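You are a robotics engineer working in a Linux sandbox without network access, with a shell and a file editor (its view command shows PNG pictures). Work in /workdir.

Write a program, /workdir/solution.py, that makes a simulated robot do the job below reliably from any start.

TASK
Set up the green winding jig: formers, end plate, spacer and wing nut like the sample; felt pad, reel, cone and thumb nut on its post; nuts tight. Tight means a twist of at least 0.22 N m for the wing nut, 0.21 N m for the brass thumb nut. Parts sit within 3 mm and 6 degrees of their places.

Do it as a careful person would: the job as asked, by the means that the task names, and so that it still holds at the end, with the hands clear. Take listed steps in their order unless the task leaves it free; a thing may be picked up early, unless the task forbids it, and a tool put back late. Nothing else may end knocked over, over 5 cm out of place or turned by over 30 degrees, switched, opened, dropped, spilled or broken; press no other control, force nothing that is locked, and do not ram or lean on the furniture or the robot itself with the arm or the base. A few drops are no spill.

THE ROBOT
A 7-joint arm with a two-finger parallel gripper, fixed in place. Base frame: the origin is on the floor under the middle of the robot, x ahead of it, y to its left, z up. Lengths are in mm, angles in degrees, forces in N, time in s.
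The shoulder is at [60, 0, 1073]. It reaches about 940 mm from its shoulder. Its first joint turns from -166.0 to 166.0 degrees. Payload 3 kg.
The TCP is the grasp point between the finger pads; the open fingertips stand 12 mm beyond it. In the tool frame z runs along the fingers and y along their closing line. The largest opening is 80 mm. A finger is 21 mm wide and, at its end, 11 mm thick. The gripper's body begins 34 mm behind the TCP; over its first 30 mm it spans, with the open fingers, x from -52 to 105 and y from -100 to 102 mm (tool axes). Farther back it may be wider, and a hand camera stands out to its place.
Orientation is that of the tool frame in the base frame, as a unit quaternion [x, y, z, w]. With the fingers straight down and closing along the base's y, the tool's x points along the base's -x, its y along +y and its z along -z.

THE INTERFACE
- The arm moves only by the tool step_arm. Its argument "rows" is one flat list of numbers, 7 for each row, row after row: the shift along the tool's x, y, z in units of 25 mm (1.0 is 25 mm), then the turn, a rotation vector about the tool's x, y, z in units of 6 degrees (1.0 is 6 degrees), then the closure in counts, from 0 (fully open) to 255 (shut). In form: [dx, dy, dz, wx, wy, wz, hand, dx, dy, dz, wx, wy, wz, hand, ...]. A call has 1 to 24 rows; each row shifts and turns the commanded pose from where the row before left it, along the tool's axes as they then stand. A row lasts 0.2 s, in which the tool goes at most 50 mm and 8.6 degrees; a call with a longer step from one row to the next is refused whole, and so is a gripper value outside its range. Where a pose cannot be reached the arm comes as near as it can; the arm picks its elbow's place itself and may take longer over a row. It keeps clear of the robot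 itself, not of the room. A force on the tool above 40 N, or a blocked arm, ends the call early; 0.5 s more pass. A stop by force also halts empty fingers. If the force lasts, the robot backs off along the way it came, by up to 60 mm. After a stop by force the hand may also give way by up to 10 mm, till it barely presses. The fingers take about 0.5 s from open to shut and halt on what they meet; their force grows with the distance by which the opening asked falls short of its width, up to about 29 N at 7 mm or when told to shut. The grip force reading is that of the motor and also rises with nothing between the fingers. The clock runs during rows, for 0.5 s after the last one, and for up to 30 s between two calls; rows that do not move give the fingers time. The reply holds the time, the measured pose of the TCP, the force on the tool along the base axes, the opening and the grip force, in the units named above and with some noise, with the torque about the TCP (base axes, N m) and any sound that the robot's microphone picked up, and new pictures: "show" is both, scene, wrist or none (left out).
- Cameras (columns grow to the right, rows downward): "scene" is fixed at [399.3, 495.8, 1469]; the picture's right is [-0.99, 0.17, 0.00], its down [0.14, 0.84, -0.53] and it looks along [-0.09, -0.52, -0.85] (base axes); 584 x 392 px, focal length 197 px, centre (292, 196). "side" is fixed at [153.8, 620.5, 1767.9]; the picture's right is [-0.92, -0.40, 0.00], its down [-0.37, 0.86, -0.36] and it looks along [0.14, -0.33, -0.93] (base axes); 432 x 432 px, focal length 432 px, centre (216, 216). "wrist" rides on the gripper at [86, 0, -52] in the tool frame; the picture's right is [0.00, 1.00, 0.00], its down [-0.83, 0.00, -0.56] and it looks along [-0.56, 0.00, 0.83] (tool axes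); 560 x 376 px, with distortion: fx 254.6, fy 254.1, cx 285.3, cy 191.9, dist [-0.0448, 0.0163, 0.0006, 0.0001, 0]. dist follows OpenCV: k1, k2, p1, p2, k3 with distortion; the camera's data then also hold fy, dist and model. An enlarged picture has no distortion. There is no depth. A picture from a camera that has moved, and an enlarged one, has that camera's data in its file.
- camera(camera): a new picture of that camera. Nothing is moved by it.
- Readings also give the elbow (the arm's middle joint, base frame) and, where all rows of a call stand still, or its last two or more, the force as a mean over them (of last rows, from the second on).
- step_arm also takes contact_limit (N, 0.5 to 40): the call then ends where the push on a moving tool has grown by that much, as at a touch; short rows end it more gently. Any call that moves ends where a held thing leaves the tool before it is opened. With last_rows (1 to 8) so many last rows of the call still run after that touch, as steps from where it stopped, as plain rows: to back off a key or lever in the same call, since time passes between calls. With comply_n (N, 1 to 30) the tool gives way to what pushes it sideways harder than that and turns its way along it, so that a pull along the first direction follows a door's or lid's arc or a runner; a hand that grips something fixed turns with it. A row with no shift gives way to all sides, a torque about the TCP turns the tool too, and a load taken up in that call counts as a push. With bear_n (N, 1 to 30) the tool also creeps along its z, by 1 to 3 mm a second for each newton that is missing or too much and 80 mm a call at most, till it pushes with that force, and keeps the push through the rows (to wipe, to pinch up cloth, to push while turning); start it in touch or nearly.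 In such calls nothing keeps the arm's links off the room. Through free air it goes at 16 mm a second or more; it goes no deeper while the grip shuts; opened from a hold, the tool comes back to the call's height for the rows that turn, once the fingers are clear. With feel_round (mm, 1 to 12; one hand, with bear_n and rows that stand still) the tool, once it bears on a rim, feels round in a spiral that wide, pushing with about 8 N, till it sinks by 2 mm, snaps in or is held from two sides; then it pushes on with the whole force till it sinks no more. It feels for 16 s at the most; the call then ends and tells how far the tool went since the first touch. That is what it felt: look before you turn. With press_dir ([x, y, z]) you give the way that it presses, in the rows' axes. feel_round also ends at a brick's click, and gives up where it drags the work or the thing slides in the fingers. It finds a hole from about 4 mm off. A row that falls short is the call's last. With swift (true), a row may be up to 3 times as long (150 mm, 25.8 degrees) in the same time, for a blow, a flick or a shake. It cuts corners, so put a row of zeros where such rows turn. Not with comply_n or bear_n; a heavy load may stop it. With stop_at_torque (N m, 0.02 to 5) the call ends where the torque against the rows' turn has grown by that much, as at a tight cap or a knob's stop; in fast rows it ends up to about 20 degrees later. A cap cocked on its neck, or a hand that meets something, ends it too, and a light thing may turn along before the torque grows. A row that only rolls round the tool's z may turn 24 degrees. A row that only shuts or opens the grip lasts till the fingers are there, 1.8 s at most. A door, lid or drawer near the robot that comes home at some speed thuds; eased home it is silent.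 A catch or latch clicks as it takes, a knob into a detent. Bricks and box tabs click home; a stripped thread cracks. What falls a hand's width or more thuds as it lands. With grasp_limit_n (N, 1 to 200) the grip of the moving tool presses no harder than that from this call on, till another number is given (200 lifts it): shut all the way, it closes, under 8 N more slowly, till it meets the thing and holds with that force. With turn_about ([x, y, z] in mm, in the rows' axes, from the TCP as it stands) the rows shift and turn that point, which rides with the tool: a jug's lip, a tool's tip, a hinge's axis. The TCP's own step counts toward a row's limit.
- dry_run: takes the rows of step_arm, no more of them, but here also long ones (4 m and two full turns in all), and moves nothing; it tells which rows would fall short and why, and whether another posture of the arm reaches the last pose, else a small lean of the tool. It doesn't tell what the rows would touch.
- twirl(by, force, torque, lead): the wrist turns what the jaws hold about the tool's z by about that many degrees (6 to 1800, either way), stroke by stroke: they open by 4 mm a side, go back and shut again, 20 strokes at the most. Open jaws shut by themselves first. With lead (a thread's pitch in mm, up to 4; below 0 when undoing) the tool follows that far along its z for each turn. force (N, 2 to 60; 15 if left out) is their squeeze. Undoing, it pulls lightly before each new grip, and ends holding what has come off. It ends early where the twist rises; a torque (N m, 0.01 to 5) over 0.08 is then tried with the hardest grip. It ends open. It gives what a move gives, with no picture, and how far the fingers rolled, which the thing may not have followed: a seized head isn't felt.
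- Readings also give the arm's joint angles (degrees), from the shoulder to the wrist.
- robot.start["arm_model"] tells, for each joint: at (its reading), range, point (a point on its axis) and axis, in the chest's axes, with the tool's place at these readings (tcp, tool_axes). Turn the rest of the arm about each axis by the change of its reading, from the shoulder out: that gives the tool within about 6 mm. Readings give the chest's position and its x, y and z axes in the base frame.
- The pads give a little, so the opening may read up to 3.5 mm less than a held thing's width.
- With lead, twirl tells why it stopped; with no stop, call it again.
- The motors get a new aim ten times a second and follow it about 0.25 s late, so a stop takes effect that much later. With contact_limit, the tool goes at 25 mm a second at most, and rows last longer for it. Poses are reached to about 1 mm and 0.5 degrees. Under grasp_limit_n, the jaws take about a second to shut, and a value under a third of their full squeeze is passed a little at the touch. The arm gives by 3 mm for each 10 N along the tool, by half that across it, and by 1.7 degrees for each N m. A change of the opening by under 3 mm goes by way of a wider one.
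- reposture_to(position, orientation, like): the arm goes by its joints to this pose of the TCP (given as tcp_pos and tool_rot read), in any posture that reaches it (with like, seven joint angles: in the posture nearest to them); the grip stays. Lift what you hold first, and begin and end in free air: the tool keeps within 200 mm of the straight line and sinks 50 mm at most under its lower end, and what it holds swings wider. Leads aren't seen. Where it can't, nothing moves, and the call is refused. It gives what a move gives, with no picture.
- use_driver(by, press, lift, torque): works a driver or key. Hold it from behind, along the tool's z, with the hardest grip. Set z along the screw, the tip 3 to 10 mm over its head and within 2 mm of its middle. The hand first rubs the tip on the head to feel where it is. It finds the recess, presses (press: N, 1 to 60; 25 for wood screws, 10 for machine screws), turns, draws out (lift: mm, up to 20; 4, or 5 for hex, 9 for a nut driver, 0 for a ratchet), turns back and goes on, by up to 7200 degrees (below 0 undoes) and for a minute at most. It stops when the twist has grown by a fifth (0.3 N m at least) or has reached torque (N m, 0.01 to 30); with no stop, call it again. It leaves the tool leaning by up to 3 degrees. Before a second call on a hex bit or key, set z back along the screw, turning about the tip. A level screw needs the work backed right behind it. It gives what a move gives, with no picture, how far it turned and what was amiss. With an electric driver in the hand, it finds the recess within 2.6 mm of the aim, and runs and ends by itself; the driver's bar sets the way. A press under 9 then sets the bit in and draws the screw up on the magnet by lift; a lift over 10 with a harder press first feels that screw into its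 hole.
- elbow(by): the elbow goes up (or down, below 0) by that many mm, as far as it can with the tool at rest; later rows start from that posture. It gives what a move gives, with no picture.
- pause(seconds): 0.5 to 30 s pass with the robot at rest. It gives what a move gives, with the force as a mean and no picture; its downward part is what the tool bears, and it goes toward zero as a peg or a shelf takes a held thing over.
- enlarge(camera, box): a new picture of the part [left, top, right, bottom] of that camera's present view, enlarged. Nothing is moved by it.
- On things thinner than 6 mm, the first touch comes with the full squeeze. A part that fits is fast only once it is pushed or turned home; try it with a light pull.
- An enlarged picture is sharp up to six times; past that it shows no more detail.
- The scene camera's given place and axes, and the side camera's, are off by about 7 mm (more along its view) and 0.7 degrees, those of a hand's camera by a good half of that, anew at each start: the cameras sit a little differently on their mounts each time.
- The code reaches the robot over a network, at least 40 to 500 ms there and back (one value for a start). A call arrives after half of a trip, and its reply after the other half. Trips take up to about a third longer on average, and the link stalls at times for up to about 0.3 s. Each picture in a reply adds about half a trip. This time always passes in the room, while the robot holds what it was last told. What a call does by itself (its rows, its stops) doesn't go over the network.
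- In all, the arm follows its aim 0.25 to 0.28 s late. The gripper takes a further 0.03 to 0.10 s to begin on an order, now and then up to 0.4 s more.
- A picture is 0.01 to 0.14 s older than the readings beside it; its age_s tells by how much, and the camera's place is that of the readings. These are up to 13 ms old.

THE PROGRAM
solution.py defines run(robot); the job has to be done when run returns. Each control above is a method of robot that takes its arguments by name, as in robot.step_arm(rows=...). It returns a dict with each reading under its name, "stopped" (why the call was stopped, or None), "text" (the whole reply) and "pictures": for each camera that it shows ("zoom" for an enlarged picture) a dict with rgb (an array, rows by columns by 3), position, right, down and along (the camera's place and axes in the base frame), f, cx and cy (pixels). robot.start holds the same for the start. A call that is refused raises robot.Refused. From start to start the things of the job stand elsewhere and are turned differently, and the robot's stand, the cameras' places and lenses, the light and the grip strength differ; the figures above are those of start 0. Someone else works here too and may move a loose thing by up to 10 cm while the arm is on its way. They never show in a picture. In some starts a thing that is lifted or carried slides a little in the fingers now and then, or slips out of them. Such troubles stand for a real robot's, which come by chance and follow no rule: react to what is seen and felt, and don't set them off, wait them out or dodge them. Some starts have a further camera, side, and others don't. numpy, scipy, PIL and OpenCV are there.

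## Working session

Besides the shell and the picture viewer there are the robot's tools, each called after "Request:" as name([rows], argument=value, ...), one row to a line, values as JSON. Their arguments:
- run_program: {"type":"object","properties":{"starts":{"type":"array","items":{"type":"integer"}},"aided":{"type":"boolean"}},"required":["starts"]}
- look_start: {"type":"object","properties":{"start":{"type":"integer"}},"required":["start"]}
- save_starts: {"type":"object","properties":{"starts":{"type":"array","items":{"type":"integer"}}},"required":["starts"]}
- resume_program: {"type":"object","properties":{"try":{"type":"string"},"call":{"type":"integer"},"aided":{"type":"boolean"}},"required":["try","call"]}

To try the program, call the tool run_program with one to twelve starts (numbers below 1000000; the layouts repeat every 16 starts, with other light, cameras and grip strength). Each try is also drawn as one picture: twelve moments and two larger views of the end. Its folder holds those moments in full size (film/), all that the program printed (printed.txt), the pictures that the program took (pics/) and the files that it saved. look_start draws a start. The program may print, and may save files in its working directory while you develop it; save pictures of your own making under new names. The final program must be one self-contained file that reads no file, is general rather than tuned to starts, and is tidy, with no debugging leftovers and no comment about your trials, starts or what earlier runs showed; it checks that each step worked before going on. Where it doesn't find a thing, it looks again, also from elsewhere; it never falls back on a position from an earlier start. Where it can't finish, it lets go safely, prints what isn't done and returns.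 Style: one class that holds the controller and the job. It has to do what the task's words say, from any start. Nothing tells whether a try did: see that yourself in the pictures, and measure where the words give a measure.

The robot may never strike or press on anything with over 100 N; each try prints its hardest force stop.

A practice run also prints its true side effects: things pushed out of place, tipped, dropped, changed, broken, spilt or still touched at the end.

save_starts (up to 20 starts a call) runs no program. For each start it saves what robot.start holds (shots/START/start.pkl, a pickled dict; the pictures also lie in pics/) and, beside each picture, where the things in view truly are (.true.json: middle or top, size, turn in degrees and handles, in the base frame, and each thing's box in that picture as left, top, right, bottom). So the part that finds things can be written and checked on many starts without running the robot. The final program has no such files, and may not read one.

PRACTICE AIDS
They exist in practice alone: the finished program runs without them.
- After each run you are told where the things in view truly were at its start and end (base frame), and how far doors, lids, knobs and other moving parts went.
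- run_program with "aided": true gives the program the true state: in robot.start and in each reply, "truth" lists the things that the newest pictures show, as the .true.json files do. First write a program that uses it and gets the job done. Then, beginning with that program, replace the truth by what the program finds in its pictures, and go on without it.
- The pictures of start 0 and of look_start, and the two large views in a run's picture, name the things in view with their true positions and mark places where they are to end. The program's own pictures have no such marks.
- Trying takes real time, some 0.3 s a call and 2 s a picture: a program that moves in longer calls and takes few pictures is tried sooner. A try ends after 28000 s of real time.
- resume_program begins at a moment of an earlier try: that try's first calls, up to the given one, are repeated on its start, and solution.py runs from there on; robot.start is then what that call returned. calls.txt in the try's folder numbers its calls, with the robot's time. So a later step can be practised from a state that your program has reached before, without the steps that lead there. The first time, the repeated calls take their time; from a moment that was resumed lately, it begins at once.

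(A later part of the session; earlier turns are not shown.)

```bash
cd /workdir && grep -n "pick_up\|plan_grasp\|look_again\|lower\|STOPTEXT\|examine \|is_in_the_way\|set_down" runs/032_start66/log.txt | grep -v "^.*> lower" | cut -c1-230 | sed -n 1,90p
```

```text
118:         > examine wing nut [797.9, -220.4, 760.4] 
152:         < examine True cpu 16.0 real 145
153:         > examine cone [845.7, 60.1, 760.4] 
177:         < examine True cpu 3.6 real 163
181:       > is_in_the_way reel 
182:         > plan_grasp reel array 
183:         < plan_grasp {tool=<791.2 -414.4 802.4 y151.5 t20.0> hold=<14.4 -0.0 39.5 y61.5 t20.0> span=54.23 opening=68.23 cost=5.44} cpu 4.5 real 172
184:         > plan_grasp reel array 
185:         < plan_grasp {tool=<791.2 -414.4 802.4 y151.5 t20.0> hold=<14.4 -0.0 39.5 y61.5 t20.0> span=54.23 opening=68.23 cost=5.44} cpu 4.5 real 177
186:       < is_in_the_way False cpu 9.0 real 177
187:       > is_in_the_way cone 
188:       < is_in_the_way True cpu 0.0 real 177
189:       > pick_up cone 
190:         > plan_grasp cone array 
191:         < plan_grasp {tool=<840.6 63.9 777.3 y-36.6 t10.0> hold=<-4.8 -0.0 2.1 y180.0 t80.0> span=28.00 opening=42.00 cost=18.31} cpu 1.6 real 178
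198:         > look_again cone [<837.1 66.5 774.4 y-36.6 t90.0>] reach=6
201:         < look_again [{frame=<837.7 66.3 774.4 y-36.6 t90.0> support=0.78 evidence=66.08} view27] cpu 0.0 real 188
207:         < lower 1.43 cpu 0.0 real 190
210:       < pick_up True cpu 1.8 real 191
211:       > set_down  
225:         < lower 4.88 cpu 0.0 real 199
228:         > examine cone [718.4, -229.5, 760.4] 
254:         < examine True cpu 5.3 real 215
255:       < set_down None cpu 5.5 real 215
256:       > is_in_the_way cone 
257:         > plan_grasp cone array 
258:         < plan_grasp {tool=<724.8 -218.0 779.4 y-47.9 t0.0> hold=<0.0 0.0 19.0 y-165.0 t0.0> span=28.12 opening=42.12 cost=0.44} cpu 0.4 real 216
259:         > plan_grasp cone array 
260:         < plan_grasp {tool=<724.8 -218.0 779.4 y-47.9 t0.0> hold=<0.0 0.0 19.0 y-165.0 t0.0> span=28.12 opening=42.12 cost=0.44} cpu 0.4 real 216
261:       < is_in_the_way False cpu 0.9 real 216
262:       > is_in_the_way wing nut 
263:         > plan_grasp wing nut array 
264:         < plan_grasp {tool=<797.7 -221.5 773.9 y-130.7 t0.0> hold=<0.0 0.0 13.5 y180.0 t0.0> span=15.80 opening=29.80 cost=0.44} cpu 0.1 real 216
265:         > plan_grasp wing nut array 
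266:         < plan_grasp {tool=<797.7 -221.5 773.9 y-130.7 t0.0> hold=<0.0 0.0 13.5 y180.0 t0.0> span=15.80 opening=29.80 cost=0.44} cpu 0.1 real 216
267:       < is_in_the_way False cpu 0.3 real 216
268:       > is_in_the_way spacer 
269:         > plan_grasp spacer array 
270:         < plan_grasp {tool=<696.3 -97.5 775.4 y-100.8 t0.0> hold=<-0.0 0.0 15.0 y165.0 t0.0> span=21.49 opening=35.49 cost=0.00} cpu 0.4 real 217
271:         > plan_grasp spacer array 
272:         < plan_grasp {tool=<696.3 -97.5 775.4 y-100.8 t0.0> hold=<-0.0 0.0 15.0 y165.0 t0.0> span=21.49 opening=35.49 cost=0.00} cpu 0.2 real 217
273:       < is_in_the_way False cpu 0.7 real 217
274:       > is_in_the_way small former 
275:         > plan_grasp small former array 
276:         < plan_grasp {tool=<691.1 -468.3 776.4 y89.6 t0.0> hold=<0.0 0.0 16.0 y0.0 t0.0> span=40.00 opening=54.00 cost=2.52} cpu 0.2 real 218
277:         > plan_grasp small former array 
278:         < plan_grasp {tool=<691.1 -468.3 776.4 y89.6 t0.0> hold=<0.0 0.0 16.0 y0.0 t0.0> span=40.00 opening=54.00 cost=2.52} cpu 0.1 real 218
279:       < is_in_the_way False cpu 0.4 real 218
280:       > is_in_the_way smallest former 
281:         > plan_grasp smallest former array 
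282:         < plan_grasp {tool=<688.0 -165.5 776.4 y173.5 t0.0> hold=<-0.0 0.0 16.0 y-0.0 t0.0> span=32.00 opening=46.00 cost=0.44} cpu 0.1 real 218
283:         > plan_grasp smallest former array 
284:         < plan_grasp {tool=<688.0 -165.5 776.4 y173.5 t0.0> hold=<-0.0 0.0 16.0 y-0.0 t0.0> span=32.00 opening=46.00 cost=0.44} cpu 0.1 real 218
285:       < is_in_the_way False cpu 0.3 real 218
286:       > is_in_the_way large former 
287:         > plan_grasp large former array 
288:         < plan_grasp {tool=<824.3 -69.3 776.4 y-149.2 t0.0> hold=<-0.0 0.0 16.0 y-0.0 t0.0> span=48.00 opening=62.00 cost=1.23} cpu 0.2 real 218
289:         > plan_grasp large former array 
290:         < plan_grasp {tool=<824.3 -69.3 776.4 y-149.2 t0.0> hold=<-0.0 0.0 16.0 y-0.0 t0.0> span=48.00 opening=62.00 cost=1.23} cpu 0.2 real 219
291:       < is_in_the_way False cpu 0.5 real 219
292:       > is_in_the_way thumb nut 
293:         > plan_grasp thumb nut array 
294:         < plan_grasp {tool=<772.0 183.1 779.5 y147.5 t10.0> hold=<2.5 0.0 19.9 y60.4 t10.0> span=28.12 opening=35.12 cost=22.15} cpu 2.2 real 221
295:         > plan_grasp thumb nut array 
296:         < plan_grasp {tool=<767.0 186.3 777.9 y-92.5 t0.0> hold=<0.0 0.0 17.5 y180.0 t0.0> span=28.00 opening=35.00 cost=33.12} cpu 1.9 real 223
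297:       < is_in_the_way True cpu 4.3 real 223
298:       > pick_up thumb nut 
299:         > plan_grasp thumb nut array 
300:         < plan_grasp {tool=<772.0 183.1 779.5 y147.5 t10.0> hold=<2.5 0.0 19.9 y60.4 t10.0> span=28.12 opening=35.12 cost=22.15} cpu 2.5 real 227
307:         > look_again thumb nut [<767.0 186.3 760.4 y87.5 t0.0>] reach=6
310:         < look_again [{frame=<767.1 186.0 760.4 y87.5 t0.0> support=0.87 evidence=86.80} view31] cpu 0.1 real 242
315:             STOPTEXT stopped in row 14: the force on the tool changed by as much as was asked; the commanded pose now lies on the row's line, as far along as the tool got
317:             STOPTEXT stopped in row 2: the force on the tool changed by as much as was asked; the commanded pose now lies on the row's line, as far along as the tool got
318:         < lower 47.08 cpu 0.0 real 246
319:       < pick_up False cpu 2.6 real 246
320:       > is_in_the_way thumb nut 
321:         > plan_grasp thumb nut array 
322:         < plan_grasp {tool=<767.1 186.0 780.7 y87.5 t20.0> hold=<-7.0 0.0 19.1 y-0.0 t20.0> span=28.00 opening=42.00 cost=18.60} cpu 2.5 real 249
323:         > plan_grasp thumb nut array 
324:         < plan_grasp {tool=<767.1 186.0 777.9 y-92.5 t0.0> hold=<-0.0 -0.0 17.5 y180.0 t0.0> span=28.00 opening=42.00 cost=31.62} cpu 3.0 real 252
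325:       < is_in_the_way True cpu 5.6 real 252
326:       > pick_up thumb nut 
327:         > plan_grasp thumb nut array 
328:         < plan_grasp {tool=<767.1 186.0 780.7 y87.5 t20.0> hold=<-7.0 0.0 19.1 y-0.0 t20.0> span=28.00 opening=42.00 cost=18.60} cpu 3.3 real 257
337:         > look_again thumb nut [<767.1 186.0 760.4 y87.5 t0.0>] reach=6
340:         < look_again [{frame=<767.3 185.9 760.4 y87.5 t0.0> support=0.83 evidence=79.74} view32] cpu 0.1 real 268
345:             STOPTEXT stopped in row 2: the force on the tool changed by as much as was asked; the commanded pose now lies on the row's line, as far along as the tool got
347:             STOPTEXT stopped in row 2: the force on the tool changed by as much as was asked; the commanded pose now lies on the row's line, as far along as the tool got
348:         < lower 63.06 cpu 0.0 real 271
349:       < pick_up False cpu 3.5 real 271
```

View /workdir/runs/032_start66/film.png

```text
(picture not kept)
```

```bash
cd /workdir && sed -n 298,420p runs/032_start66/log.txt | cut -c1-250 | grep -v "  err"
```

```text
       > pick_up thumb nut 
         > plan_grasp thumb nut array 
         < plan_grasp {tool=<772.0 183.1 779.5 y147.5 t10.0> hold=<2.5 0.0 19.9 y60.4 t10.0> span=28.12 opening=35.12 cost=22.15} cpu 2.5 real 227
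         #73 repo 0  t162 <772.2 183.3 1005.4 y147.6 t10.2> F [0.0, -0.3, -0.4] Tz -0.03 w 39.9 0.1 q [13, 45, 0, 60, 8, 82, 43]  
         #74 step 1  t162 <772.1 183.1 1005.3 y147.7 t10.2> F [0.4, -0.2, -0.5] Tz 0.01 w 35.1 0.1 q [13, 45, 0, 60, 8, 82, 43]  
         #75 step 3  t164 <771.5 182.5 885.1 y147.7 t10.3> F [0.2, 0.1, -0.9] Tz 0.02 w 35.1 0.0 q [13, 50, 0, 68, 8, 69, 42]  
         > look_again thumb nut [<767.0 186.3 760.4 y87.5 t0.0>] reach=6
           = sweep  [<767.0 186.3 760.4 y87.5 t0.0>]
           = fit [view31] {frame=<767.1 186.0 760.4 y87.5 t0.0> support=0.87 evidence=86.80}
         < look_again [{frame=<767.1 186.0 760.4 y87.5 t0.0> support=0.87 evidence=86.80} view31] cpu 0.1 real 242
         #77 step 1  t165 <771.6 182.5 884.5 y147.7 t10.2> F [1.2, -0.3, -0.2] Tz -0.01 w 35.1 0.1 q [13, 50, 0, 68, 8, 69, 42]  
         > lower <772.1 182.9 779.5 y147.5 t10.0> 
           #78 step 22 {'contact_limit': 4} t169 <771.8 183.4 825.8 y147.8 t10.3> F [1.3, 0.1, 0.2] Tz 0.06 w 35.1 0.1 q [13, 56, 0, 68, 8, 64, 41] stopped in row 14: the force on the tool changed by as much as was ask 
             STOPTEXT stopped in row 14: the force on the tool changed by as much as was asked; the commanded pose now lies on the row's line, as far along as the tool got
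           #79 step 10 {'contact_limit': 4} t170 <771.8 183.1 826.6 y147.8 t10.4> F [1.2, -0.5, 0.4] Tz 0.09 w 35.1 0.2 q [13, 56, 0, 68, 8, 64, 41] stopped in row 2: the force on the tool changed by as much as was aske 
             STOPTEXT stopped in row 2: the force on the tool changed by as much as was asked; the commanded pose now lies on the row's line, as far along as the tool got
         < lower 47.08 cpu 0.0 real 246
       < pick_up False cpu 2.6 real 246
       > is_in_the_way thumb nut 
         > plan_grasp thumb nut array 
         < plan_grasp {tool=<767.1 186.0 780.7 y87.5 t20.0> hold=<-7.0 0.0 19.1 y-0.0 t20.0> span=28.00 opening=42.00 cost=18.60} cpu 2.5 real 249
         > plan_grasp thumb nut array 
         < plan_grasp {tool=<767.1 186.0 777.9 y-92.5 t0.0> hold=<-0.0 -0.0 17.5 y180.0 t0.0> span=28.00 opening=42.00 cost=31.62} cpu 3.0 real 252
       < is_in_the_way True cpu 5.6 real 252
       > pick_up thumb nut 
         > plan_grasp thumb nut array 
         < plan_grasp {tool=<767.1 186.0 780.7 y87.5 t20.0> hold=<-7.0 0.0 19.1 y-0.0 t20.0> span=28.00 opening=42.00 cost=18.60} cpu 3.3 real 257
         #80 step 5  t180 <770.4 183.4 1005.9 y147.3 t9.9> F [-0.2, 0.1, -0.4] Tz -0.02 w 35.1 0.1 q [13, 44, 0, 61, 7, 82, 44]  
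         #81 repo 0  t182 <766.7 186.1 1005.0 y87.4 t19.8> F [-0.2, 0.3, 0.2] Tz -0.04 w 35.1 0.0 q [11, 34, -1, 82, 22, 62, 93]  
         #82 step 1  t184 <767.2 185.9 1005.3 y87.5 t20.0> F [0.4, 0.7, -0.1] Tz 0.02 w 42.1 0.0 q [11, 34, -1, 82, 23, 62, 93]  
         #83 step 4  t185 <766.8 187.8 844.0 y87.2 t19.6> F [2.2, 2.9, 0.7] Tz -0.06 w 42.1 0.1 q [11, 46, 1, 84, 26, 47, 87]  
         > look_again thumb nut [<767.1 186.0 760.4 y87.5 t0.0>] reach=6
           = sweep  [<767.1 186.0 760.4 y87.5 t0.0>]
           = fit [view32] {frame=<767.3 185.9 760.4 y87.5 t0.0> support=0.83 evidence=79.74}
         < look_again [{frame=<767.3 185.9 760.4 y87.5 t0.0> support=0.83 evidence=79.74} view32] cpu 0.1 real 268
         #85 step 1  t186 <767.1 187.5 843.7 y87.2 t19.5> F [0.8, 1.4, 0.5] Tz -0.1 w 42.1 0.0 q [11, 47, 1, 84, 26, 47, 87]  
         > lower <767.3 185.9 780.7 y87.5 t20.0> 
           #86 step 13 {'contact_limit': 4} t187 <767.0 187.4 843.8 y87.2 t19.5> F [0.7, 2.2, 1.3] Tz -0.12 w 42.1 0.1 q [11, 46, 1, 85, 26, 47, 87] stopped in row 2: the force on the tool changed by as much as was aske 
             STOPTEXT stopped in row 2: the force on the tool changed by as much as was asked; the commanded pose now lies on the row's line, as far along as the tool got
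           #87 step 13 {'contact_limit': 4} t188 <767.5 187.1 843.8 y87.3 t19.4> F [1.8, 2.5, 0.8] Tz -0.05 w 42.1 0.0 q [11, 47, 1, 84, 25, 47, 87] stopped in row 2: the force on the tool changed by as much as was aske 
             STOPTEXT stopped in row 2: the force on the tool changed by as much as was asked; the commanded pose now lies on the row's line, as far along as the tool got
         < lower 63.06 cpu 0.0 real 271
       < pick_up False cpu 3.5 real 271
       > is_in_the_way thumb nut 
         > plan_grasp thumb nut array 
         < plan_grasp {tool=<767.3 185.9 780.7 y-92.5 t20.0> hold=<7.0 -0.0 19.1 y180.0 t20.0> span=28.00 opening=42.00 cost=18.60} cpu 3.3 real 274
         > plan_grasp thumb nut array 
         < plan_grasp {tool=<767.3 185.9 777.9 y-92.5 t0.0> hold=<-0.0 -0.0 17.5 y180.0 t0.0> span=28.00 opening=42.00 cost=31.62} cpu 3.5 real 280
       < is_in_the_way True cpu 7.0 real 280
       > pick_up thumb nut 
         > plan_grasp thumb nut array 
         < plan_grasp {tool=<767.3 185.9 780.7 y-92.5 t20.0> hold=<7.0 -0.0 19.1 y180.0 t20.0> span=28.00 opening=42.00 cost=18.60} cpu 3.5 real 286
         #88 step 5  t201 <765.1 183.9 1005.3 y87.5 t19.7> F [-0.1, 0.0, -1.2] Tz 0.03 w 42.1 0.0 q [11, 33, -1, 82, 23, 62, 93]  
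         #89 repo 0  t206 <767.5 185.7 1005.2 y-92.4 t19.9> F [0.1, 0.3, 0.9] Tz 0.02 w 42.1 0.1 q [9, 34, 2, 82, 21, 62, -86]  
         #90 step 1  t207 <767.3 185.8 1005.4 y-92.5 t19.9> F [0.2, 1.2, -0.3] Tz 0.02 w 42.1 0.0 q [9, 34, 2, 82, 21, 62, -86]  
         #91 step 4  t208 <768.6 187.3 845.1 y-92.8 t19.3> F [2.4, 3.6, 1.7] Tz -0.12 w 42.1 0.0 q [8, 47, 4, 84, 22, 47, -91]  
         > look_again thumb nut [<767.3 185.9 760.4 y87.5 t0.0>] reach=6
           = sweep  [<767.3 185.9 760.4 y87.5 t0.0>]
           = fit [view33] {frame=<766.9 186.0 760.4 y87.5 t0.0> support=0.90 evidence=89.09}
         < look_again [{frame=<766.9 186.0 760.4 y87.5 t0.0> support=0.90 evidence=89.09} view33] cpu 0.1 real 300
         #93 step 1  t209 <768.5 187.2 845.0 y-92.7 t19.2> F [2.5, 3.8, 2.0] Tz -0.12 w 42.1 0.0 q [8, 47, 4, 84, 22, 47, -91]  
         > lower <766.9 186.0 780.7 y-92.5 t20.0> 
           #94 step 13 {'contact_limit': 4} t211 <768.1 187.4 843.8 y-93.1 t19.2> F [3.7, 4.9, 1.5] Tz -0.08 w 42.1 0.0 q [8, 47, 4, 84, 22, 48, -91] stopped in row 3: the force on the tool changed by as much as was aske 
             STOPTEXT stopped in row 3: the force on the tool changed by as much as was asked; the commanded pose now lies on the row's line, as far along as the tool got
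           #95 step 13 {'contact_limit': 4} t212 <768.0 187.1 844.1 y-93.0 t19.0> F [3.2, 3.9, 1.4] Tz -0.08 w 42.1 0.0 q [8, 47, 4, 84, 22, 48, -90] stopped in row 2: the force on the tool changed by as much as was aske 
             STOPTEXT stopped in row 2: the force on the tool changed by as much as was asked; the commanded pose now lies on the row's line, as far along as the tool got
         < lower 63.36 cpu 0.0 real 304
       < pick_up False cpu 3.7 real 304
       > is_in_the_way thumb nut 
         > plan_grasp thumb nut array 
         < plan_grasp {tool=<771.9 182.8 779.5 y-32.5 t10.0> hold=<-2.5 -0.0 19.9 y-119.6 t10.0> span=28.12 opening=35.12 cost=22.15} cpu 3.4 real 308
         > plan_grasp thumb nut array 
         < plan_grasp {tool=<772.8 185.7 779.5 y177.5 t10.0> hold=<2.5 0.0 19.9 y90.0 t10.0> span=28.00 opening=42.00 cost=35.77} cpu 3.4 real 312
       < is_in_the_way True cpu 7.0 real 312
       > pick_up thumb nut 
         > plan_grasp thumb nut array 
         < plan_grasp {tool=<771.9 182.8 779.5 y-32.5 t10.0> hold=<-2.5 -0.0 19.9 y-119.6 t10.0> span=28.12 opening=35.12 cost=22.15} cpu 3.6 real 317
         #96 step 5  t224 <764.2 182.6 1005.7 y-92.4 t19.8> F [0.0, -0.4, 0.6] Tz 0.0 w 42.1 0.0 q [7, 33, 5, 83, 19, 61, -86]  
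         #97 repo 0  t226 <771.5 182.5 1005.6 y-32.7 t9.9> F [0.2, 0.5, -0.7] Tz 0.01 w 42.1 0.0 q [11, 44, 2, 61, 5, 82, -136]  
         #98 step 1  t227 <772.0 182.9 1005.3 y-32.5 t9.9> F [-0.7, 0.4, -0.3] Tz -0.03 w 34.7 0.2 q [11, 45, 2, 60, 5, 82, -136]  
         #99 step 3  t228 <771.9 181.9 885.2 y-32.5 t10.1> F [-0.1, -0.2, 1.2] Tz 0.0 w 34.7 0.1 q [12, 50, 1, 68, 7, 69, -138]  
         > look_again thumb nut [<766.9 186.0 760.4 y87.5 t0.0>] reach=6
           = sweep  [<766.9 186.0 760.4 y87.5 t0.0>]
           = fit [view34] {frame=<767.1 186.1 760.4 y87.5 t0.0> support=0.91 evidence=94.22}
         < look_again [{frame=<767.1 186.1 760.4 y87.5 t0.0> support=0.91 evidence=94.22} view34] cpu 0.1 real 332
         #101 step 1  t230 <771.6 182.1 884.8 y-32.5 t9.9> F [0.5, -0.8, -0.9] Tz 0.04 w 34.7 0.2 q [12, 50, 1, 68, 7, 69, -138]  
         > lower <772.1 182.9 779.5 y-32.5 t10.0> 
           #102 step 22 {'contact_limit': 4} t233 <771.7 183.0 840.4 y-32.5 t10.0> F [0.9, 0.0, 0.2] Tz 0.0 w 34.7 0.0 q [12, 54, 1, 68, 7, 65, -138] stopped in row 11: the force on the tool changed by as much as was ask 
             STOPTEXT stopped in row 11: the force on the tool changed by as much as was asked; the commanded pose now lies on the row's line, as far along as the tool got
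           #103 step 13 {'contact_limit': 4} t234 <771.9 182.9 840.0 y-32.6 t10.0> F [1.0, 1.2, 1.4] Tz 0.0 w 34.7 0.0 q [12, 54, 1, 68, 6, 65, -138] stopped in row 2: the force on the tool changed by as much as was aske 
             STOPTEXT stopped in row 2: the force on the tool changed by as much as was asked; the commanded pose now lies on the row's line, as far along as the tool got
         < lower 60.48 cpu 0.0 real 336
       < pick_up False cpu 3.8 real 336
       > is_in_the_way end plate 
         > plan_grasp end plate array 
         < plan_grasp {tool=<806.5 100.7 773.9 y131.9 t0.0> hold=<0.0 0.0 13.5 y0.0 t0.0> span=58.19 opening=72.19 cost=5.52} cpu 0.3 real 337
         > plan_grasp end plate array 
         < plan_grasp {tool=<806.5 100.7 773.9 y131.9 t0.0> hold=<0.0 0.0 13.5 y0.0 t0.0> span=58.19 opening=72.19 cost=5.52} cpu 0.3 real 337
       < is_in_the_way False cpu 0.8 real 337
       > is_in_the_way felt pad 
         > plan_grasp felt pad array 
         < plan_grasp {tool=<767.8 -494.7 777.7 y178.7 t33.0> hold=<5.2 0.0 17.2 y90.0 t33.0> span=42.20 opening=56.20 cost=33.64} cpu 31.4 real 387
         > plan_grasp felt pad array 
         < plan_grasp {tool=<767.8 -494.7 777.7 y178.7 t33.0> hold=<5.2 0.0 17.2 y90.0 t33.0> span=42.20 opening=56.20 cost=33.64} cpu 30.1 real 436
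```

```bash
cd /workdir && n=$(grep -n "> install felt" runs/032_start66/log.txt | head -1 | cut -d: -f1); sed -n "$n,\$p" runs/032_start66/log.txt | grep -v "  err\|= fit\|= sweep" | cut -c1-230 | sed -n 1,110p; grep -n "pick_up felt" -A22 runs/025_start2/log.txt | cut -c1-230 | head -40
```

```text
     > install felt pad 
       > height_on_pin felt pad 
       < height_on_pin None cpu 0.0 real 3401
       > pick_up felt pad 
         > plan_grasp felt pad array 
         < plan_grasp {tool=<767.8 -494.7 777.7 y178.7 t33.0> hold=<5.2 0.0 17.2 y90.0 t33.0> span=42.20 opening=49.20 cost=21.50} cpu 20.7 real 3422
         #626 repo 0  t2016 <767.7 -494.8 1005.0 y179.0 t33.0> F [-0.3, -0.4, -0.3] Tz -0.01 w 80.0 0.0 q [-38, 54, 1, 55, 25, 47, -50]  
         #627 step 1  t2018 <768.0 -494.9 1005.4 y178.3 t33.0> F [1.0, 0.3, -0.2] Tz 0.0 w 49.0 0.1 q [-38, 54, 1, 55, 25, 47, -50]  
         #628 step 5  t2019 <768.4 -495.4 825.0 y178.6 t33.1> F [0.0, -0.3, 0.3] Tz 0.02 w 49.0 0.1 q [-39, 70, 5, 51, 27, 34, -56]  
         > look_again felt pad [<772.8 -494.8 760.4 y88.7 t0.0>] reach=6
         < look_again [{frame=<767.1 -494.1 760.4 y88.7 t0.0> support=0.76 evidence=79.11} view230] cpu 0.0 real 3440
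         #630 step 1  t2021 <761.7 -493.8 822.9 y178.5 t32.9> F [0.0, 0.4, -0.5] Tz -0.02 w 49.0 0.0 q [-40, 69, 5, 55, 28, 33, -58]  
         > lower <762.1 -494.0 777.7 y178.7 t33.0> 
           #631 step 10 {'contact_limit': 4} t2023 <762.3 -493.8 777.6 y178.5 t32.9> F [0.0, -0.3, 0.1] Tz -0.01 w 49.0 0.1 q [-40, 76, 6, 48, 27, 32, -58]  
         < lower -0.06 cpu 0.0 real 3443
         #632 step 1  t2025 <763.0 -493.7 777.2 y178.6 t33.0> F [-0.3, 0.0, 0.0] Tz -0.01 w 0.0 28.5 q [-40, 76, 6, 48, 27, 32, -58]  
         #633 step 1  t2026 <763.0 -493.8 777.4 y178.6 t33.0> F [-0.6, 0.3, 0.5] Tz 0.01 w 49.6 0.2 q [-40, 76, 6, 48, 27, 32, -58]  
       < pick_up False cpu 20.9 real 3445
       > find felt pad 
         > examine_stacks felt pad [] 
         < examine_stacks None cpu 0.0 real 3445
         > view_from_above [[857.1, -494.1, 760.4] [767.1, -404.1, 760.4] [677.1, -494.1, 760.4] [767.1, -584.1, 760.4]] 
           #634 step 1  t2027 <763.0 -493.9 777.4 y178.6 t33.0> F [0.0, -0.4, -0.2] Tz -0.01 w 79.6 0.0 q [-40, 76, 6, 48, 27, 32, -58]  
           #635 step 6  t2029 <762.4 -492.4 1004.3 y178.5 t32.9> F [-0.1, 0.4, -1.3] Tz 0.0 w 79.6 0.1 q [-39, 52, 3, 59, 24, 45, -50]  
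           #636 repo 0  t2031 <748.1 -352.4 1012.0 y-121.9 t20.0> F [-0.1, 0.2, 0.1] Tz -0.03 w 79.6 0.3 q [-20, 53, -4, 48, -17, 83, -78]  
           #638 repo 0  t2032 <699.7 -432.8 1012.2 y-128.7 t20.1> F [-0.7, -1.0, 0.2] Tz 0.0 w 79.6 0.1 q [-28, 52, -2, 48, -19, 83, -78]  
         < view_from_above [view231 view232] cpu 0.1 real 3453
         > search [felt pad] [view231 view232] {matrix=<587.1 -674.1 760.4 y0.0 t0.0> size=[240 240] cell=1.50} 
           > examine felt pad [791.1, -483.6, 760.4] 
             > view_round [791.1, -483.6, 776.4] 53.58 array 3 
               #640 repo 0  t2035 <753.3 -354.3 1005.4 y-73.6 t40.2> F [-0.3, 0.2, 0.8] Tz 0.01 w 79.6 0.1 q [-21, 35, -3, 87, -47, 41, -98]  
               #642 repo 0  t2036 <768.2 -405.6 1006.0 y-73.5 t24.9> F [0.2, 0.2, 0.1] Tz 0.05 w 79.6 0.1 q [-26, 46, 0, 65, -22, 54, -122]  
             < view_round [view233 view234] cpu 0.2 real 3457
             = has_colour  True
           < examine True cpu 2.4 real 3459
         < search None cpu 2.5 real 3459
       < find True cpu 2.6 real 3459
       FOUND felt pad <790.9 -484.4 769.1 y114.2 t13.1> TRUE ([792.0, -485.0, 764.0], -114.0, 0, 'jig', '[-547.6, -102.4, 3.6]') calls 10
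       > height_on_pin felt pad 
       < height_on_pin None cpu 0.0 real 3459
       > pick_up felt pad 
         > plan_grasp felt pad array 
         < plan_grasp {tool=<788.6 -484.0 785.4 y-163.1 t35.1> hold=<8.9 2.9 18.2 y76.9 t29.5> span=47.98 opening=54.98 cost=63.75} cpu 19.5 real 3479
         #644 repo 0  t2061 <786.8 -472.6 1005.6 y-163.5 t35.1> F [0.8, -0.7, -1.4] Tz -0.01 w 79.6 0.1 q [-36, 51, 3, 61, 20, 37, -60]  
         #645 step 1  t2062 <786.9 -472.4 1005.7 y-163.2 t35.0> F [1.1, -0.7, -0.4] Tz -0.02 w 54.6 0.1 q [-36, 51, 3, 61, 20, 37, -60]  
         #646 step 4  t2064 <786.5 -471.6 839.2 y-163.2 t35.0> F [-1.1, 1.4, -0.6] Tz 0.02 w 54.6 0.0 q [-38, 67, 7, 58, 22, 25, -66]  
         > look_again felt pad [<791.3 -485.2 765.2 y114.2 t13.1>] reach=6
         < look_again [{frame=<785.8 -486.6 765.2 y114.2 t13.1> support=0.38 evidence=7.38} view235] cpu 0.1 real 3491
       < pick_up False cpu 19.6 real 3491
       > find felt pad 
         > examine_stacks felt pad [] 
         < examine_stacks None cpu 0.0 real 3491
         > view_from_above [[881.3, -485.2, 760.4] [791.3, -395.2, 760.4] [701.3, -485.2, 760.4] [791.3, -575.2, 760.4]] 
           #648 step 1  t2065 <786.6 -471.6 839.3 y-163.2 t35.0> F [1.0, 0.9, 0.9] Tz -0.02 w 79.5 0.1 q [-38, 67, 7, 58, 22, 25, -66]  
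           #649 step 5  t2067 <786.8 -472.8 1004.6 y-163.2 t34.9> F [1.4, -0.4, -1.3] Tz 0.02 w 79.5 0.1 q [-37, 52, 4, 61, 19, 37, -60]  
           #650 repo 0  t2069 <755.2 -338.3 1012.6 y-120.5 t19.9> F [0.1, 0.6, 0.6] Tz 0.0 w 79.5 0.1 q [-20, 53, -3, 47, -18, 84, -78]  
           #652 repo 0  t2070 <712.4 -415.4 1012.3 y-127.2 t20.0> F [-0.5, -0.1, 0.1] Tz -0.02 w 79.5 0.0 q [-26, 53, -4, 47, -16, 84, -79]  
         < view_from_above [view236 view237] cpu 0.1 real 3497
         > search [felt pad] [view236 view237] {matrix=<611.3 -665.2 760.4 y0.0 t0.0> size=[240 240] cell=1.50} 
           > examine felt pad [789.8, -483.7, 760.4] 
             > view_round [789.8, -483.7, 776.4] 53.58 array 3 
               #654 repo 0  t2073 <752.3 -354.3 1005.5 y-73.2 t40.1> F [0.1, 1.2, 0.4] Tz -0.02 w 79.5 0.0 q [-21, 35, -3, 87, -47, 41, -98]  
               #656 repo 0  t2074 <766.7 -405.7 1005.1 y-73.5 t25.0> F [-0.1, 0.5, 0.2] Tz 0.04 w 79.5 0.1 q [-27, 45, 0, 66, -23, 53, -122]  
             < view_round [view238 view239] cpu 0.3 real 3503
             = has_colour  True
           < examine True cpu 3.1 real 3506
         < search None cpu 3.2 real 3506
       < find True cpu 3.3 real 3506
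       FOUND felt pad <790.9 -484.4 769.2 y114.0 t13.4> TRUE ([792.0, -485.0, 764.0], -114.0, 0, 'jig', '[-547.6, -102.4, 3.6]') calls 10
       > height_on_pin felt pad 
       < height_on_pin None cpu 0.0 real 3506
       > pick_up felt pad 
         > plan_grasp felt pad array 
         < plan_grasp {tool=<789.5 -482.9 781.7 y-32.8 t30.7> hold=<-5.8 -1.1 15.6 y-148.7 t18.3> span=44.50 opening=58.50 cost=64.36} cpu 25.2 real 3531
         #658 repo 0  t2105 <802.6 -466.3 1005.8 y-32.9 t30.5> F [0.1, 1.3, 0.0] Tz 0.02 w 79.5 0.1 q [-31, 56, 0, 51, -12, 44, -169]  
         #659 step 1  t2106 <802.9 -465.5 1005.2 y-32.6 t30.5> F [0.2, -0.5, 0.6] Tz 0.0 w 58.5 0.2 q [-31, 56, 0, 51, -12, 44, -170]  
         #660 step 1  t2107 <803.2 -465.6 969.5 y-32.6 t30.5> F [-0.2, -0.1, 0.0] Tz 0.0 w 58.5 0.1 q [-31, 58, 0, 53, -13, 40, -168]  
         > look_again felt pad [<791.3 -485.3 765.3 y114.0 t13.4>] reach=6
         < look_again [{frame=<792.1 -486.1 765.3 y114.0 t13.4> support=0.61 evidence=58.29} view240] cpu 0.1 real 3545
         #662 step 1  t2108 <803.5 -466.5 969.9 y-32.6 t30.5> F [-0.1, 0.2, 0.0] Tz -0.01 w 58.5 0.1 q [-31, 58, 0, 53, -13, 40, -169]  
         > lower <790.4 -483.8 781.7 y-32.8 t30.7> 
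           #663 step 24 {'contact_limit': 4} t2114 <795.2 -477.6 851.0 y-32.6 t30.5> F [-0.4, -0.4, 0.3] Tz 0.04 w 58.5 0.1 q [-32, 69, -1, 50, -14, 32, -167]  
           #664 step 14 {'contact_limit': 4} t2117 <791.8 -482.4 804.7 y-32.7 t30.5> F [0.2, -0.6, 0.3] Tz 0.0 w 58.5 0.1 q [-33, 76, 0, 44, -14, 30, -167] stopped in row 12: the force on the tool changed by as much as was ask 
             STOPTEXT stopped in row 12: the force on the tool changed by as much as was asked; the commanded pose now lies on the row's line, as far along as the tool got
           #665 step 5 {'contact_limit': 4} t2118 <791.8 -482.9 798.9 y-33.0 t30.6> F [-1.2, 0.4, 0.4] Tz 0.02 w 58.5 0.0 q [-33, 77, 0, 44, -14, 30, -167] stopped in row 4: the force on the tool changed by as much as was aske 
             STOPTEXT stopped in row 4: the force on the tool changed by as much as was asked; the commanded pose now lies on the row's line, as far along as the tool got
         < lower 17.19 cpu 0.0 real 3552
       < pick_up False cpu 25.4 real 3552
       > height_on_pin felt pad 
       < height_on_pin None cpu 0.0 real 3552
       > pick_up felt pad 
         > plan_grasp felt pad array 
         < plan_grasp {tool=<790.2 -483.7 781.9 y147.6 t33.6> hold=<6.5 1.1 15.5 y31.8 t21.3> span=44.56 opening=58.56 cost=65.02} cpu 21.8 real 3574
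         #666 step 6  t2142 <791.8 -481.5 1005.8 y-32.7 t30.6> F [0.3, -0.3, 0.1] Tz -0.02 w 58.5 0.1 q [-34, 56, 2, 52, -15, 43, -170]  
         #667 repo 0  t2147 <803.5 -466.8 1005.4 y147.6 t33.6> F [-0.8, 0.4, -1.0] Tz 0.01 w 58.5 0.1 q [-30, 54, -2, 56, -12, 37, 11]  
         #668 step 1  t2148 <803.5 -466.7 1005.2 y147.6 t33.7> F [0.7, 0.5, -0.1] Tz -0.01 w 58.5 0.0 q [-30, 54, -2, 56, -12, 37, 11]  
         #669 step 1  t2149 <803.9 -466.1 969.9 y147.7 t33.7> F [-0.1, 0.2, -0.7] Tz -0.02 w 58.5 0.1 q [-30, 56, -3, 58, -12, 34, 12]  
         > look_again felt pad [<792.1 -486.1 765.3 y114.0 t13.4>] reach=6
         < look_again [{frame=<789.3 -482.1 765.3 y114.0 t13.4> support=0.92 evidence=27.97} view241] cpu 0.1 real 3590
         #671 step 1  t2150 <801.1 -462.6 969.4 y147.6 t33.7> F [0.0, -0.3, -0.1] Tz -0.01 w 58.5 0.0 q [-30, 55, -3, 60, -12, 33, 13]  
         > lower <787.4 -479.6 781.9 y147.6 t33.6> 
           #672 step 24 {'contact_limit': 4} t2156 <792.3 -473.9 850.0 y147.6 t33.7> F [-0.4, 0.8, -0.6] Tz 0.01 w 58.5 0.1 q [-30, 67, -4, 57, -12, 24, 14]  
           #673 step 14 {'contact_limit': 4} t2159 <789.8 -478.4 805.6 y147.6 t33.6> F [-0.3, -0.3, -0.3] Tz -0.03 w 58.5 0.1 q [-31, 73, -4, 52, -12, 23, 14] stopped in row 11: the force on the tool changed by as much as was ask 
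             STOPTEXT stopped in row 11: the force on the tool changed by as much as was asked; the commanded pose now lies on the row's line, as far along as the tool got
           #674 step 5 {'contact_limit': 4} t2160 <789.7 -479.2 801.2 y147.5 t33.5> F [0.1, -0.2, 0.8] Tz -0.03 w 58.5 0.1 q [-31, 74, -4, 51, -12, 23, 13] stopped in row 3: the force on the tool changed by as much as was aske 
             STOPTEXT stopped in row 3: the force on the tool changed by as much as was asked; the commanded pose now lies on the row's line, as far along as the tool got
         < lower 19.35 cpu 0.0 real 3595
       < pick_up False cpu 22.0 real 3595
       > height_on_pin felt pad 
       < height_on_pin None cpu 0.0 real 3595
1169:       > pick_up felt pad 
1170-         > plan_grasp felt pad array 
1171-         < plan_grasp {tool=<769.1 -495.0 777.4 y179.1 t33.0> hold=<5.2 0.0 17.2 y90.0 t33.0> span=44.00 opening=58.00 cost=9.71} cpu 18.4 real 803
1172-         #307 step 2  t646 <690.9 111.6 1002.7 y-58.0 t0.1> F [-0.3, 0.0, 0.3] Tz 0.01 w 38.2 0.0 q [14, 20, -4, 102, 2, 58, -113]  
1173-           err [-0.1, -0.6, -2.4] [-0.1, 0.1, -0.1]
1174-         #308 repo 0  t648 <769.1 -494.9 1005.5 y179.0 t32.8> F [-0.3, 1.3, -0.4] Tz -0.01 w 38.2 0.1 q [-39, 54, 2, 54, 24, 47, -50]  
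1175-           err [-0.0, 0.1, 0.4] [0.2, 0.2, 0.0]
1176-         #309 step 1  t649 <769.3 -495.4 1004.9 y179.1 t32.8> F [0.5, -0.4, 0.1] Tz 0.03 w 58.2 0.0 q [-39, 55, 2, 54, 24, 48, -50]  
1177-           err [0.2, -0.4, -0.2] [0.1, 0.2, 0.1]
1178-         #310 step 5  t651 <769.4 -494.6 823.6 y179.2 t32.9> F [0.3, -0.1, 0.3] Tz 0.01 w 58.2 0.0 q [-40, 71, 6, 50, 26, 35, -56]  
1179-           err [0.3, 0.4, 0.2] [0.0, 0.1, 0.1]
1180-         > look_again felt pad [<774.2 -495.1 760.1 y89.1 t0.0>] 
1181-           = sweep  [<772.6 -495.1 760.1 y89.1 t0.0>]
1182-           = fit [view71] {frame=<773.0 -495.0 760.1 y89.1 t0.0> support=0.81 evidence=92.19}
1183-         < look_again [{frame=<773.0 -495.0 760.1 y89.1 t0.0> support=0.81 evidence=92.19} view71] cpu 0.1 real 820
1184-         #312 step 1  t652 <768.3 -494.3 822.5 y179.1 t32.9> F [-0.8, 0.1, 0.2] Tz 0.04 w 58.2 0.1 q [-40, 71, 6, 51, 26, 34, -56]  
1185-           err [0.3, 0.6, -0.9] [-0.1, 0.1, -0.1]
1186-         > lower <768.0 -494.9 777.4 y179.1 t33.0> 
1187-           #313 step 10 {'contact_limit': 4} t655 <768.1 -495.2 777.7 y179.1 t32.9> F [-0.6, -0.1, 0.3] Tz 0.01 w 58.2 0.1 q [-40, 78, 6, 43, 25, 34, -57]  
1188-             err [0.1, -0.3, 0.3] [-0.1, 0.1, -0.1]
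1189-         < lower 0.30 cpu 0.0 real 823
1190-         #314 step 1  t656 <767.9 -495.1 777.4 y179.1 t32.9> F [0.1, 0.0, 0.0] Tz 0.0 w 41.2 41.1 q [-40, 78, 6, 43, 25, 34, -57]  
1191-           err [-0.1, -0.2, -0.0] [-0.1, 0.1, -0.1]
--
1229:       > pick_up felt pad 
1230-         > plan_grasp felt pad array 
1231-         < plan_grasp {tool=<669.0 -313.4 773.6 y59.1 t0.0> hold=<-0.0 -0.0 13.5 y60.0 t0.0> span=44.19 opening=58.19 cost=0.00} cpu 0.2 real 844
1232-         #326 repo 0  t681 <668.8 -313.4 1004.9 y59.3 t0.3> F [-0.7, 0.2, -0.5] Tz -0.01 w 55.4 0.1 q [-24, 27, -4, 90, 2, 62, 92]  
1233-           err [-0.2, 0.0, -0.2] [-0.3, -0.0, 0.3]
1234-         #327 step 1  t682 <668.8 -313.7 1005.1 y59.1 t0.2> F [0.6, 0.1, -0.2] Tz 0.03 w 58.5 0.0 q [-24, 27, -4, 90, 2, 62, 92]  
1235-           err [-0.2, -0.3, -0.0] [-0.0, -0.2, 0.0]
1236-         #328 step 5  t684 <668.7 -313.1 819.4 y59.1 t0.2> F [-0.6, -0.4, -0.4] Tz 0.01 w 58.5 0.1 q [-25, 42, -2, 95, 2, 43, 92]  
1237-           err [-0.3, 0.3, -0.2] [-0.0, -0.2, 0.0]
1238-         > look_again felt pad [<669.0 -313.4 760.1 y-0.9 t0.0>] 
1239-           = sweep  [<669.0 -312.6 760.1 y-0.9 t0.0>]
1240-           = fit [view75] {frame=<669.0 -313.0 760.1 y-0.9 t0.0> support=0.74 evidence=86.31}
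1241-         < look_again [{frame=<669.0 -313.0 760.1 y-0.9 t0.0> support=0.74 evidence=86.31} view75] cpu 0.1 real 852
1242-         #330 step 1  t685 <668.7 -313.1 819.5 y59.1 t0.2> F [0.2, -0.2, 0.0] Tz 0.03 w 58.5 0.1 q [-25, 42, -2, 95, 2, 43, 92]  
1243-           err [-0.3, -0.1, -0.1] [-0.0, -0.2, 0.0]
1244-         > lower <669.0 -313.0 773.6 y59.1 t0.0> 
```

```bash
cd /workdir && grep -n "pick_up thumb" -A22 runs/025_start2/log.txt | grep -v "  err" | cut -c1-230 | head -70; cat vv.py; python3 vv.py 032_66:230 31 32 33 34 233 234 235
```

```text
271:       > pick_up thumb nut 
272-         > plan_grasp thumb nut array 
273-         < plan_grasp {tool=<768.2 180.7 780.5 y85.3 t20.0> hold=<-1.7 0.0 21.1 y90.0 t20.0> span=29.20 opening=43.20 cost=21.15} cpu 2.7 real 230
274-         #75 repo 0  t167 <768.3 180.6 1005.4 y85.6 t19.8> F [-0.2, -0.5, -0.4] Tz 0.0 w 40.7 0.1 q [10, 33, 0, 82, 22, 61, 94]  
276-         #76 step 1  t168 <768.3 180.5 1005.5 y85.3 t19.8> F [0.8, 0.7, 0.1] Tz -0.02 w 43.8 0.0 q [10, 33, 0, 83, 22, 60, 95]  
278-         #77 step 4  t170 <769.2 181.8 850.8 y85.0 t19.2> F [1.6, 4.0, 4.4] Tz -0.12 w 43.8 0.0 q [10, 46, 1, 85, 25, 47, 89]  
280-         > look_again thumb nut [<768.7 186.3 760.1 y-4.7 t0.0>] 
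281-           = sweep  [<768.7 187.1 760.1 y-4.7 t0.0>]
282-           = fit [view31] {frame=<768.8 186.6 760.1 y-4.7 t0.0> support=0.81 evidence=77.73}
283-         < look_again [{frame=<768.8 186.6 760.1 y-4.7 t0.0> support=0.81 evidence=77.73} view31] cpu 0.1 real 247
284-         #79 step 1  t171 <769.0 181.8 850.3 y84.7 t19.2> F [1.7, 3.9, 3.2] Tz -0.17 w 43.8 0.0 q [11, 46, 1, 85, 25, 47, 90]  
286-         > lower <768.3 180.9 780.5 y85.3 t20.0> 
287-           #80 step 14 {'contact_limit': 4} t172 <769.6 182.4 848.3 y84.7 t19.3> F [0.8, 1.9, 1.5] Tz -0.19 w 43.8 0.1 q [11, 46, 1, 85, 25, 47, 90] stopped in row 3: the force on the tool changed by as much as was aske 
288-             STOPTEXT stopped in row 3: the force on the tool changed by as much as was asked; the commanded pose now lies on the row's line, as far along as the tool got
289-         < lower 67.81 cpu 0.0 real 249
290-       < pick_up False cpu 2.8 real 249
291-       > is_in_the_way thumb nut 
292-         > plan_grasp thumb nut array 
293-         < plan_grasp {tool=<768.3 180.9 780.5 y-94.7 t20.0> hold=<1.7 0.0 21.1 y-90.0 t20.0> span=29.20 opening=43.20 cost=19.35} cpu 3.2 real 256
--
297:       > pick_up thumb nut 
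298-         > plan_grasp thumb nut array 
299-         < plan_grasp {tool=<768.3 180.9 780.5 y-94.7 t20.0> hold=<1.7 0.0 21.1 y-90.0 t20.0> span=29.20 opening=43.20 cost=19.35} cpu 1.9 real 262
300-         #81 step 5  t181 <767.6 178.9 1005.3 y85.2 t19.8> F [0.0, 0.1, -2.0] Tz 0.01 w 43.8 0.1 q [11, 33, -1, 83, 22, 61, 94]  
302-         #82 repo 0  t186 <768.7 181.0 1005.2 y-94.6 t20.1> F [1.4, -0.1, -0.8] Tz 0.0 w 43.8 0.0 q [9, 33, 2, 83, 21, 60, -85]  
304-         #83 step 1  t187 <768.7 181.0 1005.1 y-94.6 t20.0> F [-1.0, 0.9, 0.0] Tz 0.01 w 43.8 0.0 q [9, 33, 2, 83, 21, 60, -85]  
306-         #84 step 4  t188 <769.2 183.5 851.1 y-95.0 t19.0> F [4.6, 5.7, 5.6] Tz -0.24 w 43.8 0.1 q [8, 46, 4, 85, 22, 47, -89]  
308-         > look_again thumb nut [<768.8 186.6 760.1 y-4.7 t0.0>] 
309-           = sweep  [<768.8 185.8 760.1 y-4.7 t0.0>]
310-           = fit [view32] {frame=<768.7 185.6 760.1 y-4.7 t0.0> support=0.69 evidence=56.74}
311-         < look_again [{frame=<768.7 185.6 760.1 y-4.7 t0.0> support=0.69 evidence=56.74} view32] cpu 0.1 real 275
312-         #86 step 1  t189 <769.2 183.3 850.8 y-95.1 t19.0> F [3.5, 5.5, 4.7] Tz -0.21 w 43.8 0.0 q [9, 46, 4, 85, 22, 47, -89]  
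314-         > lower <768.2 180.0 780.5 y-94.7 t20.0> 
315-           #87 step 14 {'contact_limit': 4} t190 <768.9 183.2 850.2 y-95.2 t18.6> F [0.4, -0.5, -0.6] Tz -0.02 w 43.8 0.1 q [9, 46, 3, 85, 22, 47, -88] stopped in row 2: the force on the tool changed by as much as was aske 
316-             STOPTEXT stopped in row 2: the force on the tool changed by as much as was asked; the commanded pose now lies on the row's line, as far along as the tool got
317-         < lower 69.71 cpu 0.0 real 277
318-       < pick_up False cpu 2.1 real 277
319-       > is_in_the_way thumb nut 
--
325:       > pick_up thumb nut 
326-         > plan_grasp thumb nut array 
327-         < plan_grasp {tool=<773.3 182.4 780.5 y145.3 t20.0> hold=<-1.7 0.0 21.1 y148.4 t20.0> span=29.33 opening=36.33 cost=24.70} cpu 2.8 real 285
328-         #88 step 5  t200 <769.1 182.3 1003.2 y-95.2 t18.6> F [0.0, 0.8, -1.3] Tz 0.0 w 43.8 0.0 q [8, 34, 3, 82, 19, 61, -83]  
330-         #89 repo 0  t204 <773.4 182.6 1005.1 y145.1 t19.8> F [0.1, 0.4, 0.2] Tz 0.01 w 43.8 0.0 q [10, 56, 0, 41, 14, 97, 45]  
332-         #90 step 1  t205 <773.3 182.6 1005.1 y145.1 t19.8> F [0.3, -0.6, -0.6] Tz -0.01 w 36.8 0.0 q [10, 56, 0, 41, 14, 97, 45]  
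334-         #91 step 3  t206 <772.3 183.2 882.8 y145.3 t19.9> F [-0.5, -0.8, 0.6] Tz 0.01 w 36.8 0.0 q [11, 58, 0, 54, 14, 82, 42]  
336-         > look_again thumb nut [<768.7 185.6 760.1 y-4.7 t0.0>] 
337-           = sweep  [<767.1 186.4 760.1 y-4.7 t0.0>]
338-           = fit [view33] {frame=<767.3 186.3 760.1 y-4.7 t0.0> support=0.81 evidence=78.69}
339-         < look_again [{frame=<767.3 186.3 760.1 y-4.7 t0.0> support=0.81 evidence=78.69} view33] cpu 0.0 real 300
340-         #93 step 1  t207 <770.9 182.7 881.1 y145.2 t19.8> F [-0.6, 0.1, 0.7] Tz 0.0 w 36.8 0.0 q [11, 58, 0, 56, 14, 81, 42]  
342-         > lower <771.9 183.1 780.5 y145.3 t20.0> 
343-           #94 step 21 {'contact_limit': 4} t212 <770.9 183.2 781.5 y145.2 t19.9> F [0.5, 0.8, -0.6] Tz -0.03 w 36.8 0.0 q [11, 67, 0, 53, 14, 75, 40]  
345-         < lower 1.01 cpu 0.0 real 305
346-         #95 step 1  t213 <770.9 183.1 781.4 y145.2 t19.9> F [0.0, -0.6, 0.1] Tz 0.03 w 28.0 41.4 q [11, 67, 0, 53, 14, 75, 40]  
--
1500:       > pick_up thumb nut 
1501-         > plan_grasp thumb nut array 
1502-         < plan_grasp {tool=<720.6 -230.1 777.6 y58.9 t0.0> hold=<0.0 -0.0 17.5 y60.0 t0.0> span=29.33 opening=43.33 cost=0.00} cpu 0.3 real 973
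1503-         #391 step 4  t800 <690.8 -5.9 1006.1 y-130.1 t0.3> F [-0.4, 0.4, -0.1] Tz -0.02 w 40.6 0.1 q [-19, 19, 20, 105, -8, 58, -46]  
1505-         #392 repo 0  t804 <720.7 -229.7 1004.6 y58.8 t0.3> F [-0.5, -0.8, -0.4] Tz 0.0 w 40.6 0.1 q [-17, 30, -3, 86, 2, 64, 101]  
1507-         #393 step 1  t805 <720.7 -229.7 1004.7 y58.8 t0.3> F [-0.6, 0.2, -0.2] Tz -0.01 w 43.2 0.0 q [-17, 30, -3, 86, 2, 64, 101]  
1509-         #394 step 5  t807 <720.6 -230.5 822.9 y58.9 t0.3> F [-0.4, 0.4, 0.1] Tz 0.01 w 43.2 0.2 q [-18, 45, -2, 90, 2, 46, 101]  
1511-         > look_again thumb nut [<720.6 -230.1 760.1 y-1.1 t0.0>] 
1512-           = sweep  [<720.6 -230.9 760.1 y-1.1 t0.0>]
1513-           = fit [view88] {frame=<721.3 -230.4 760.1 y-1.1 t0.0> support=0.66 evidence=51.45}
1514-         < look_again [{frame=<721.3 -230.4 760.1 y-1.1 t0.0> support=0.66 evidence=51.45} view88] cpu 0.1 real 982
1515-         #396 step 1  t808 <721.4 -230.7 822.9 y58.8 t0.3> F [0.0, 0.4, -0.8] Tz -0.01 w 43.2 0.1 q [-18, 45, -2, 90, 2, 46, 101]  
1517-         > lower <721.3 -230.4 777.6 y58.9 t0.0> 
1518-           #397 step 10 {'contact_limit': 4} t811 <721.2 -230.1 777.4 y58.8 t0.3> F [0.7, -0.3, -0.5] Tz -0.02 w 43.2 0.1 q [-18, 50, -2, 88, 3, 42, 100]  
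# vv.py dir:n dir:n ... -> tmp/vv.png   (dir like 025_0)
exec(open('/workdir/off.py').read())
ims=[]; d=None
for a in sys.argv[1:]:
    if ':' in a: d,a=a.split(':'); d='/workdir/runs/'+d.replace('_','_start')
    if a.endswith('.png'): im=cv2.imread(d+'/'+a)
    else: im=draw(load('%s/v%03d.pkl'%(d,int(a)))['view'],[])
    im=cv2.resize(im,(int(im.shape[1]*300/im.shape[0]),300),interpolation=cv2.INTER_AREA)
    cv2.putText(im,d.split('start')[-1]+':'+a,(4,18),0,.6,(0,255,255),2); ims.append(im)
W=max(i.shape[1] for i in ims); C=3 if len(ims)!=4 and len(ims)!=8 else (2 if len(ims)==4 else 4)
ims=[np.pad(i,((0,0),(0,W-i.shape[1]),(0,0))) for i in ims]
while len(ims)%C: ims.append(0*ims[0])
cv2.imwrite('/workdir/tmp/vv.png',np.vstack([np.hstack(ims[i:i+C]) for i in range(0,len(ims),C)]))
```

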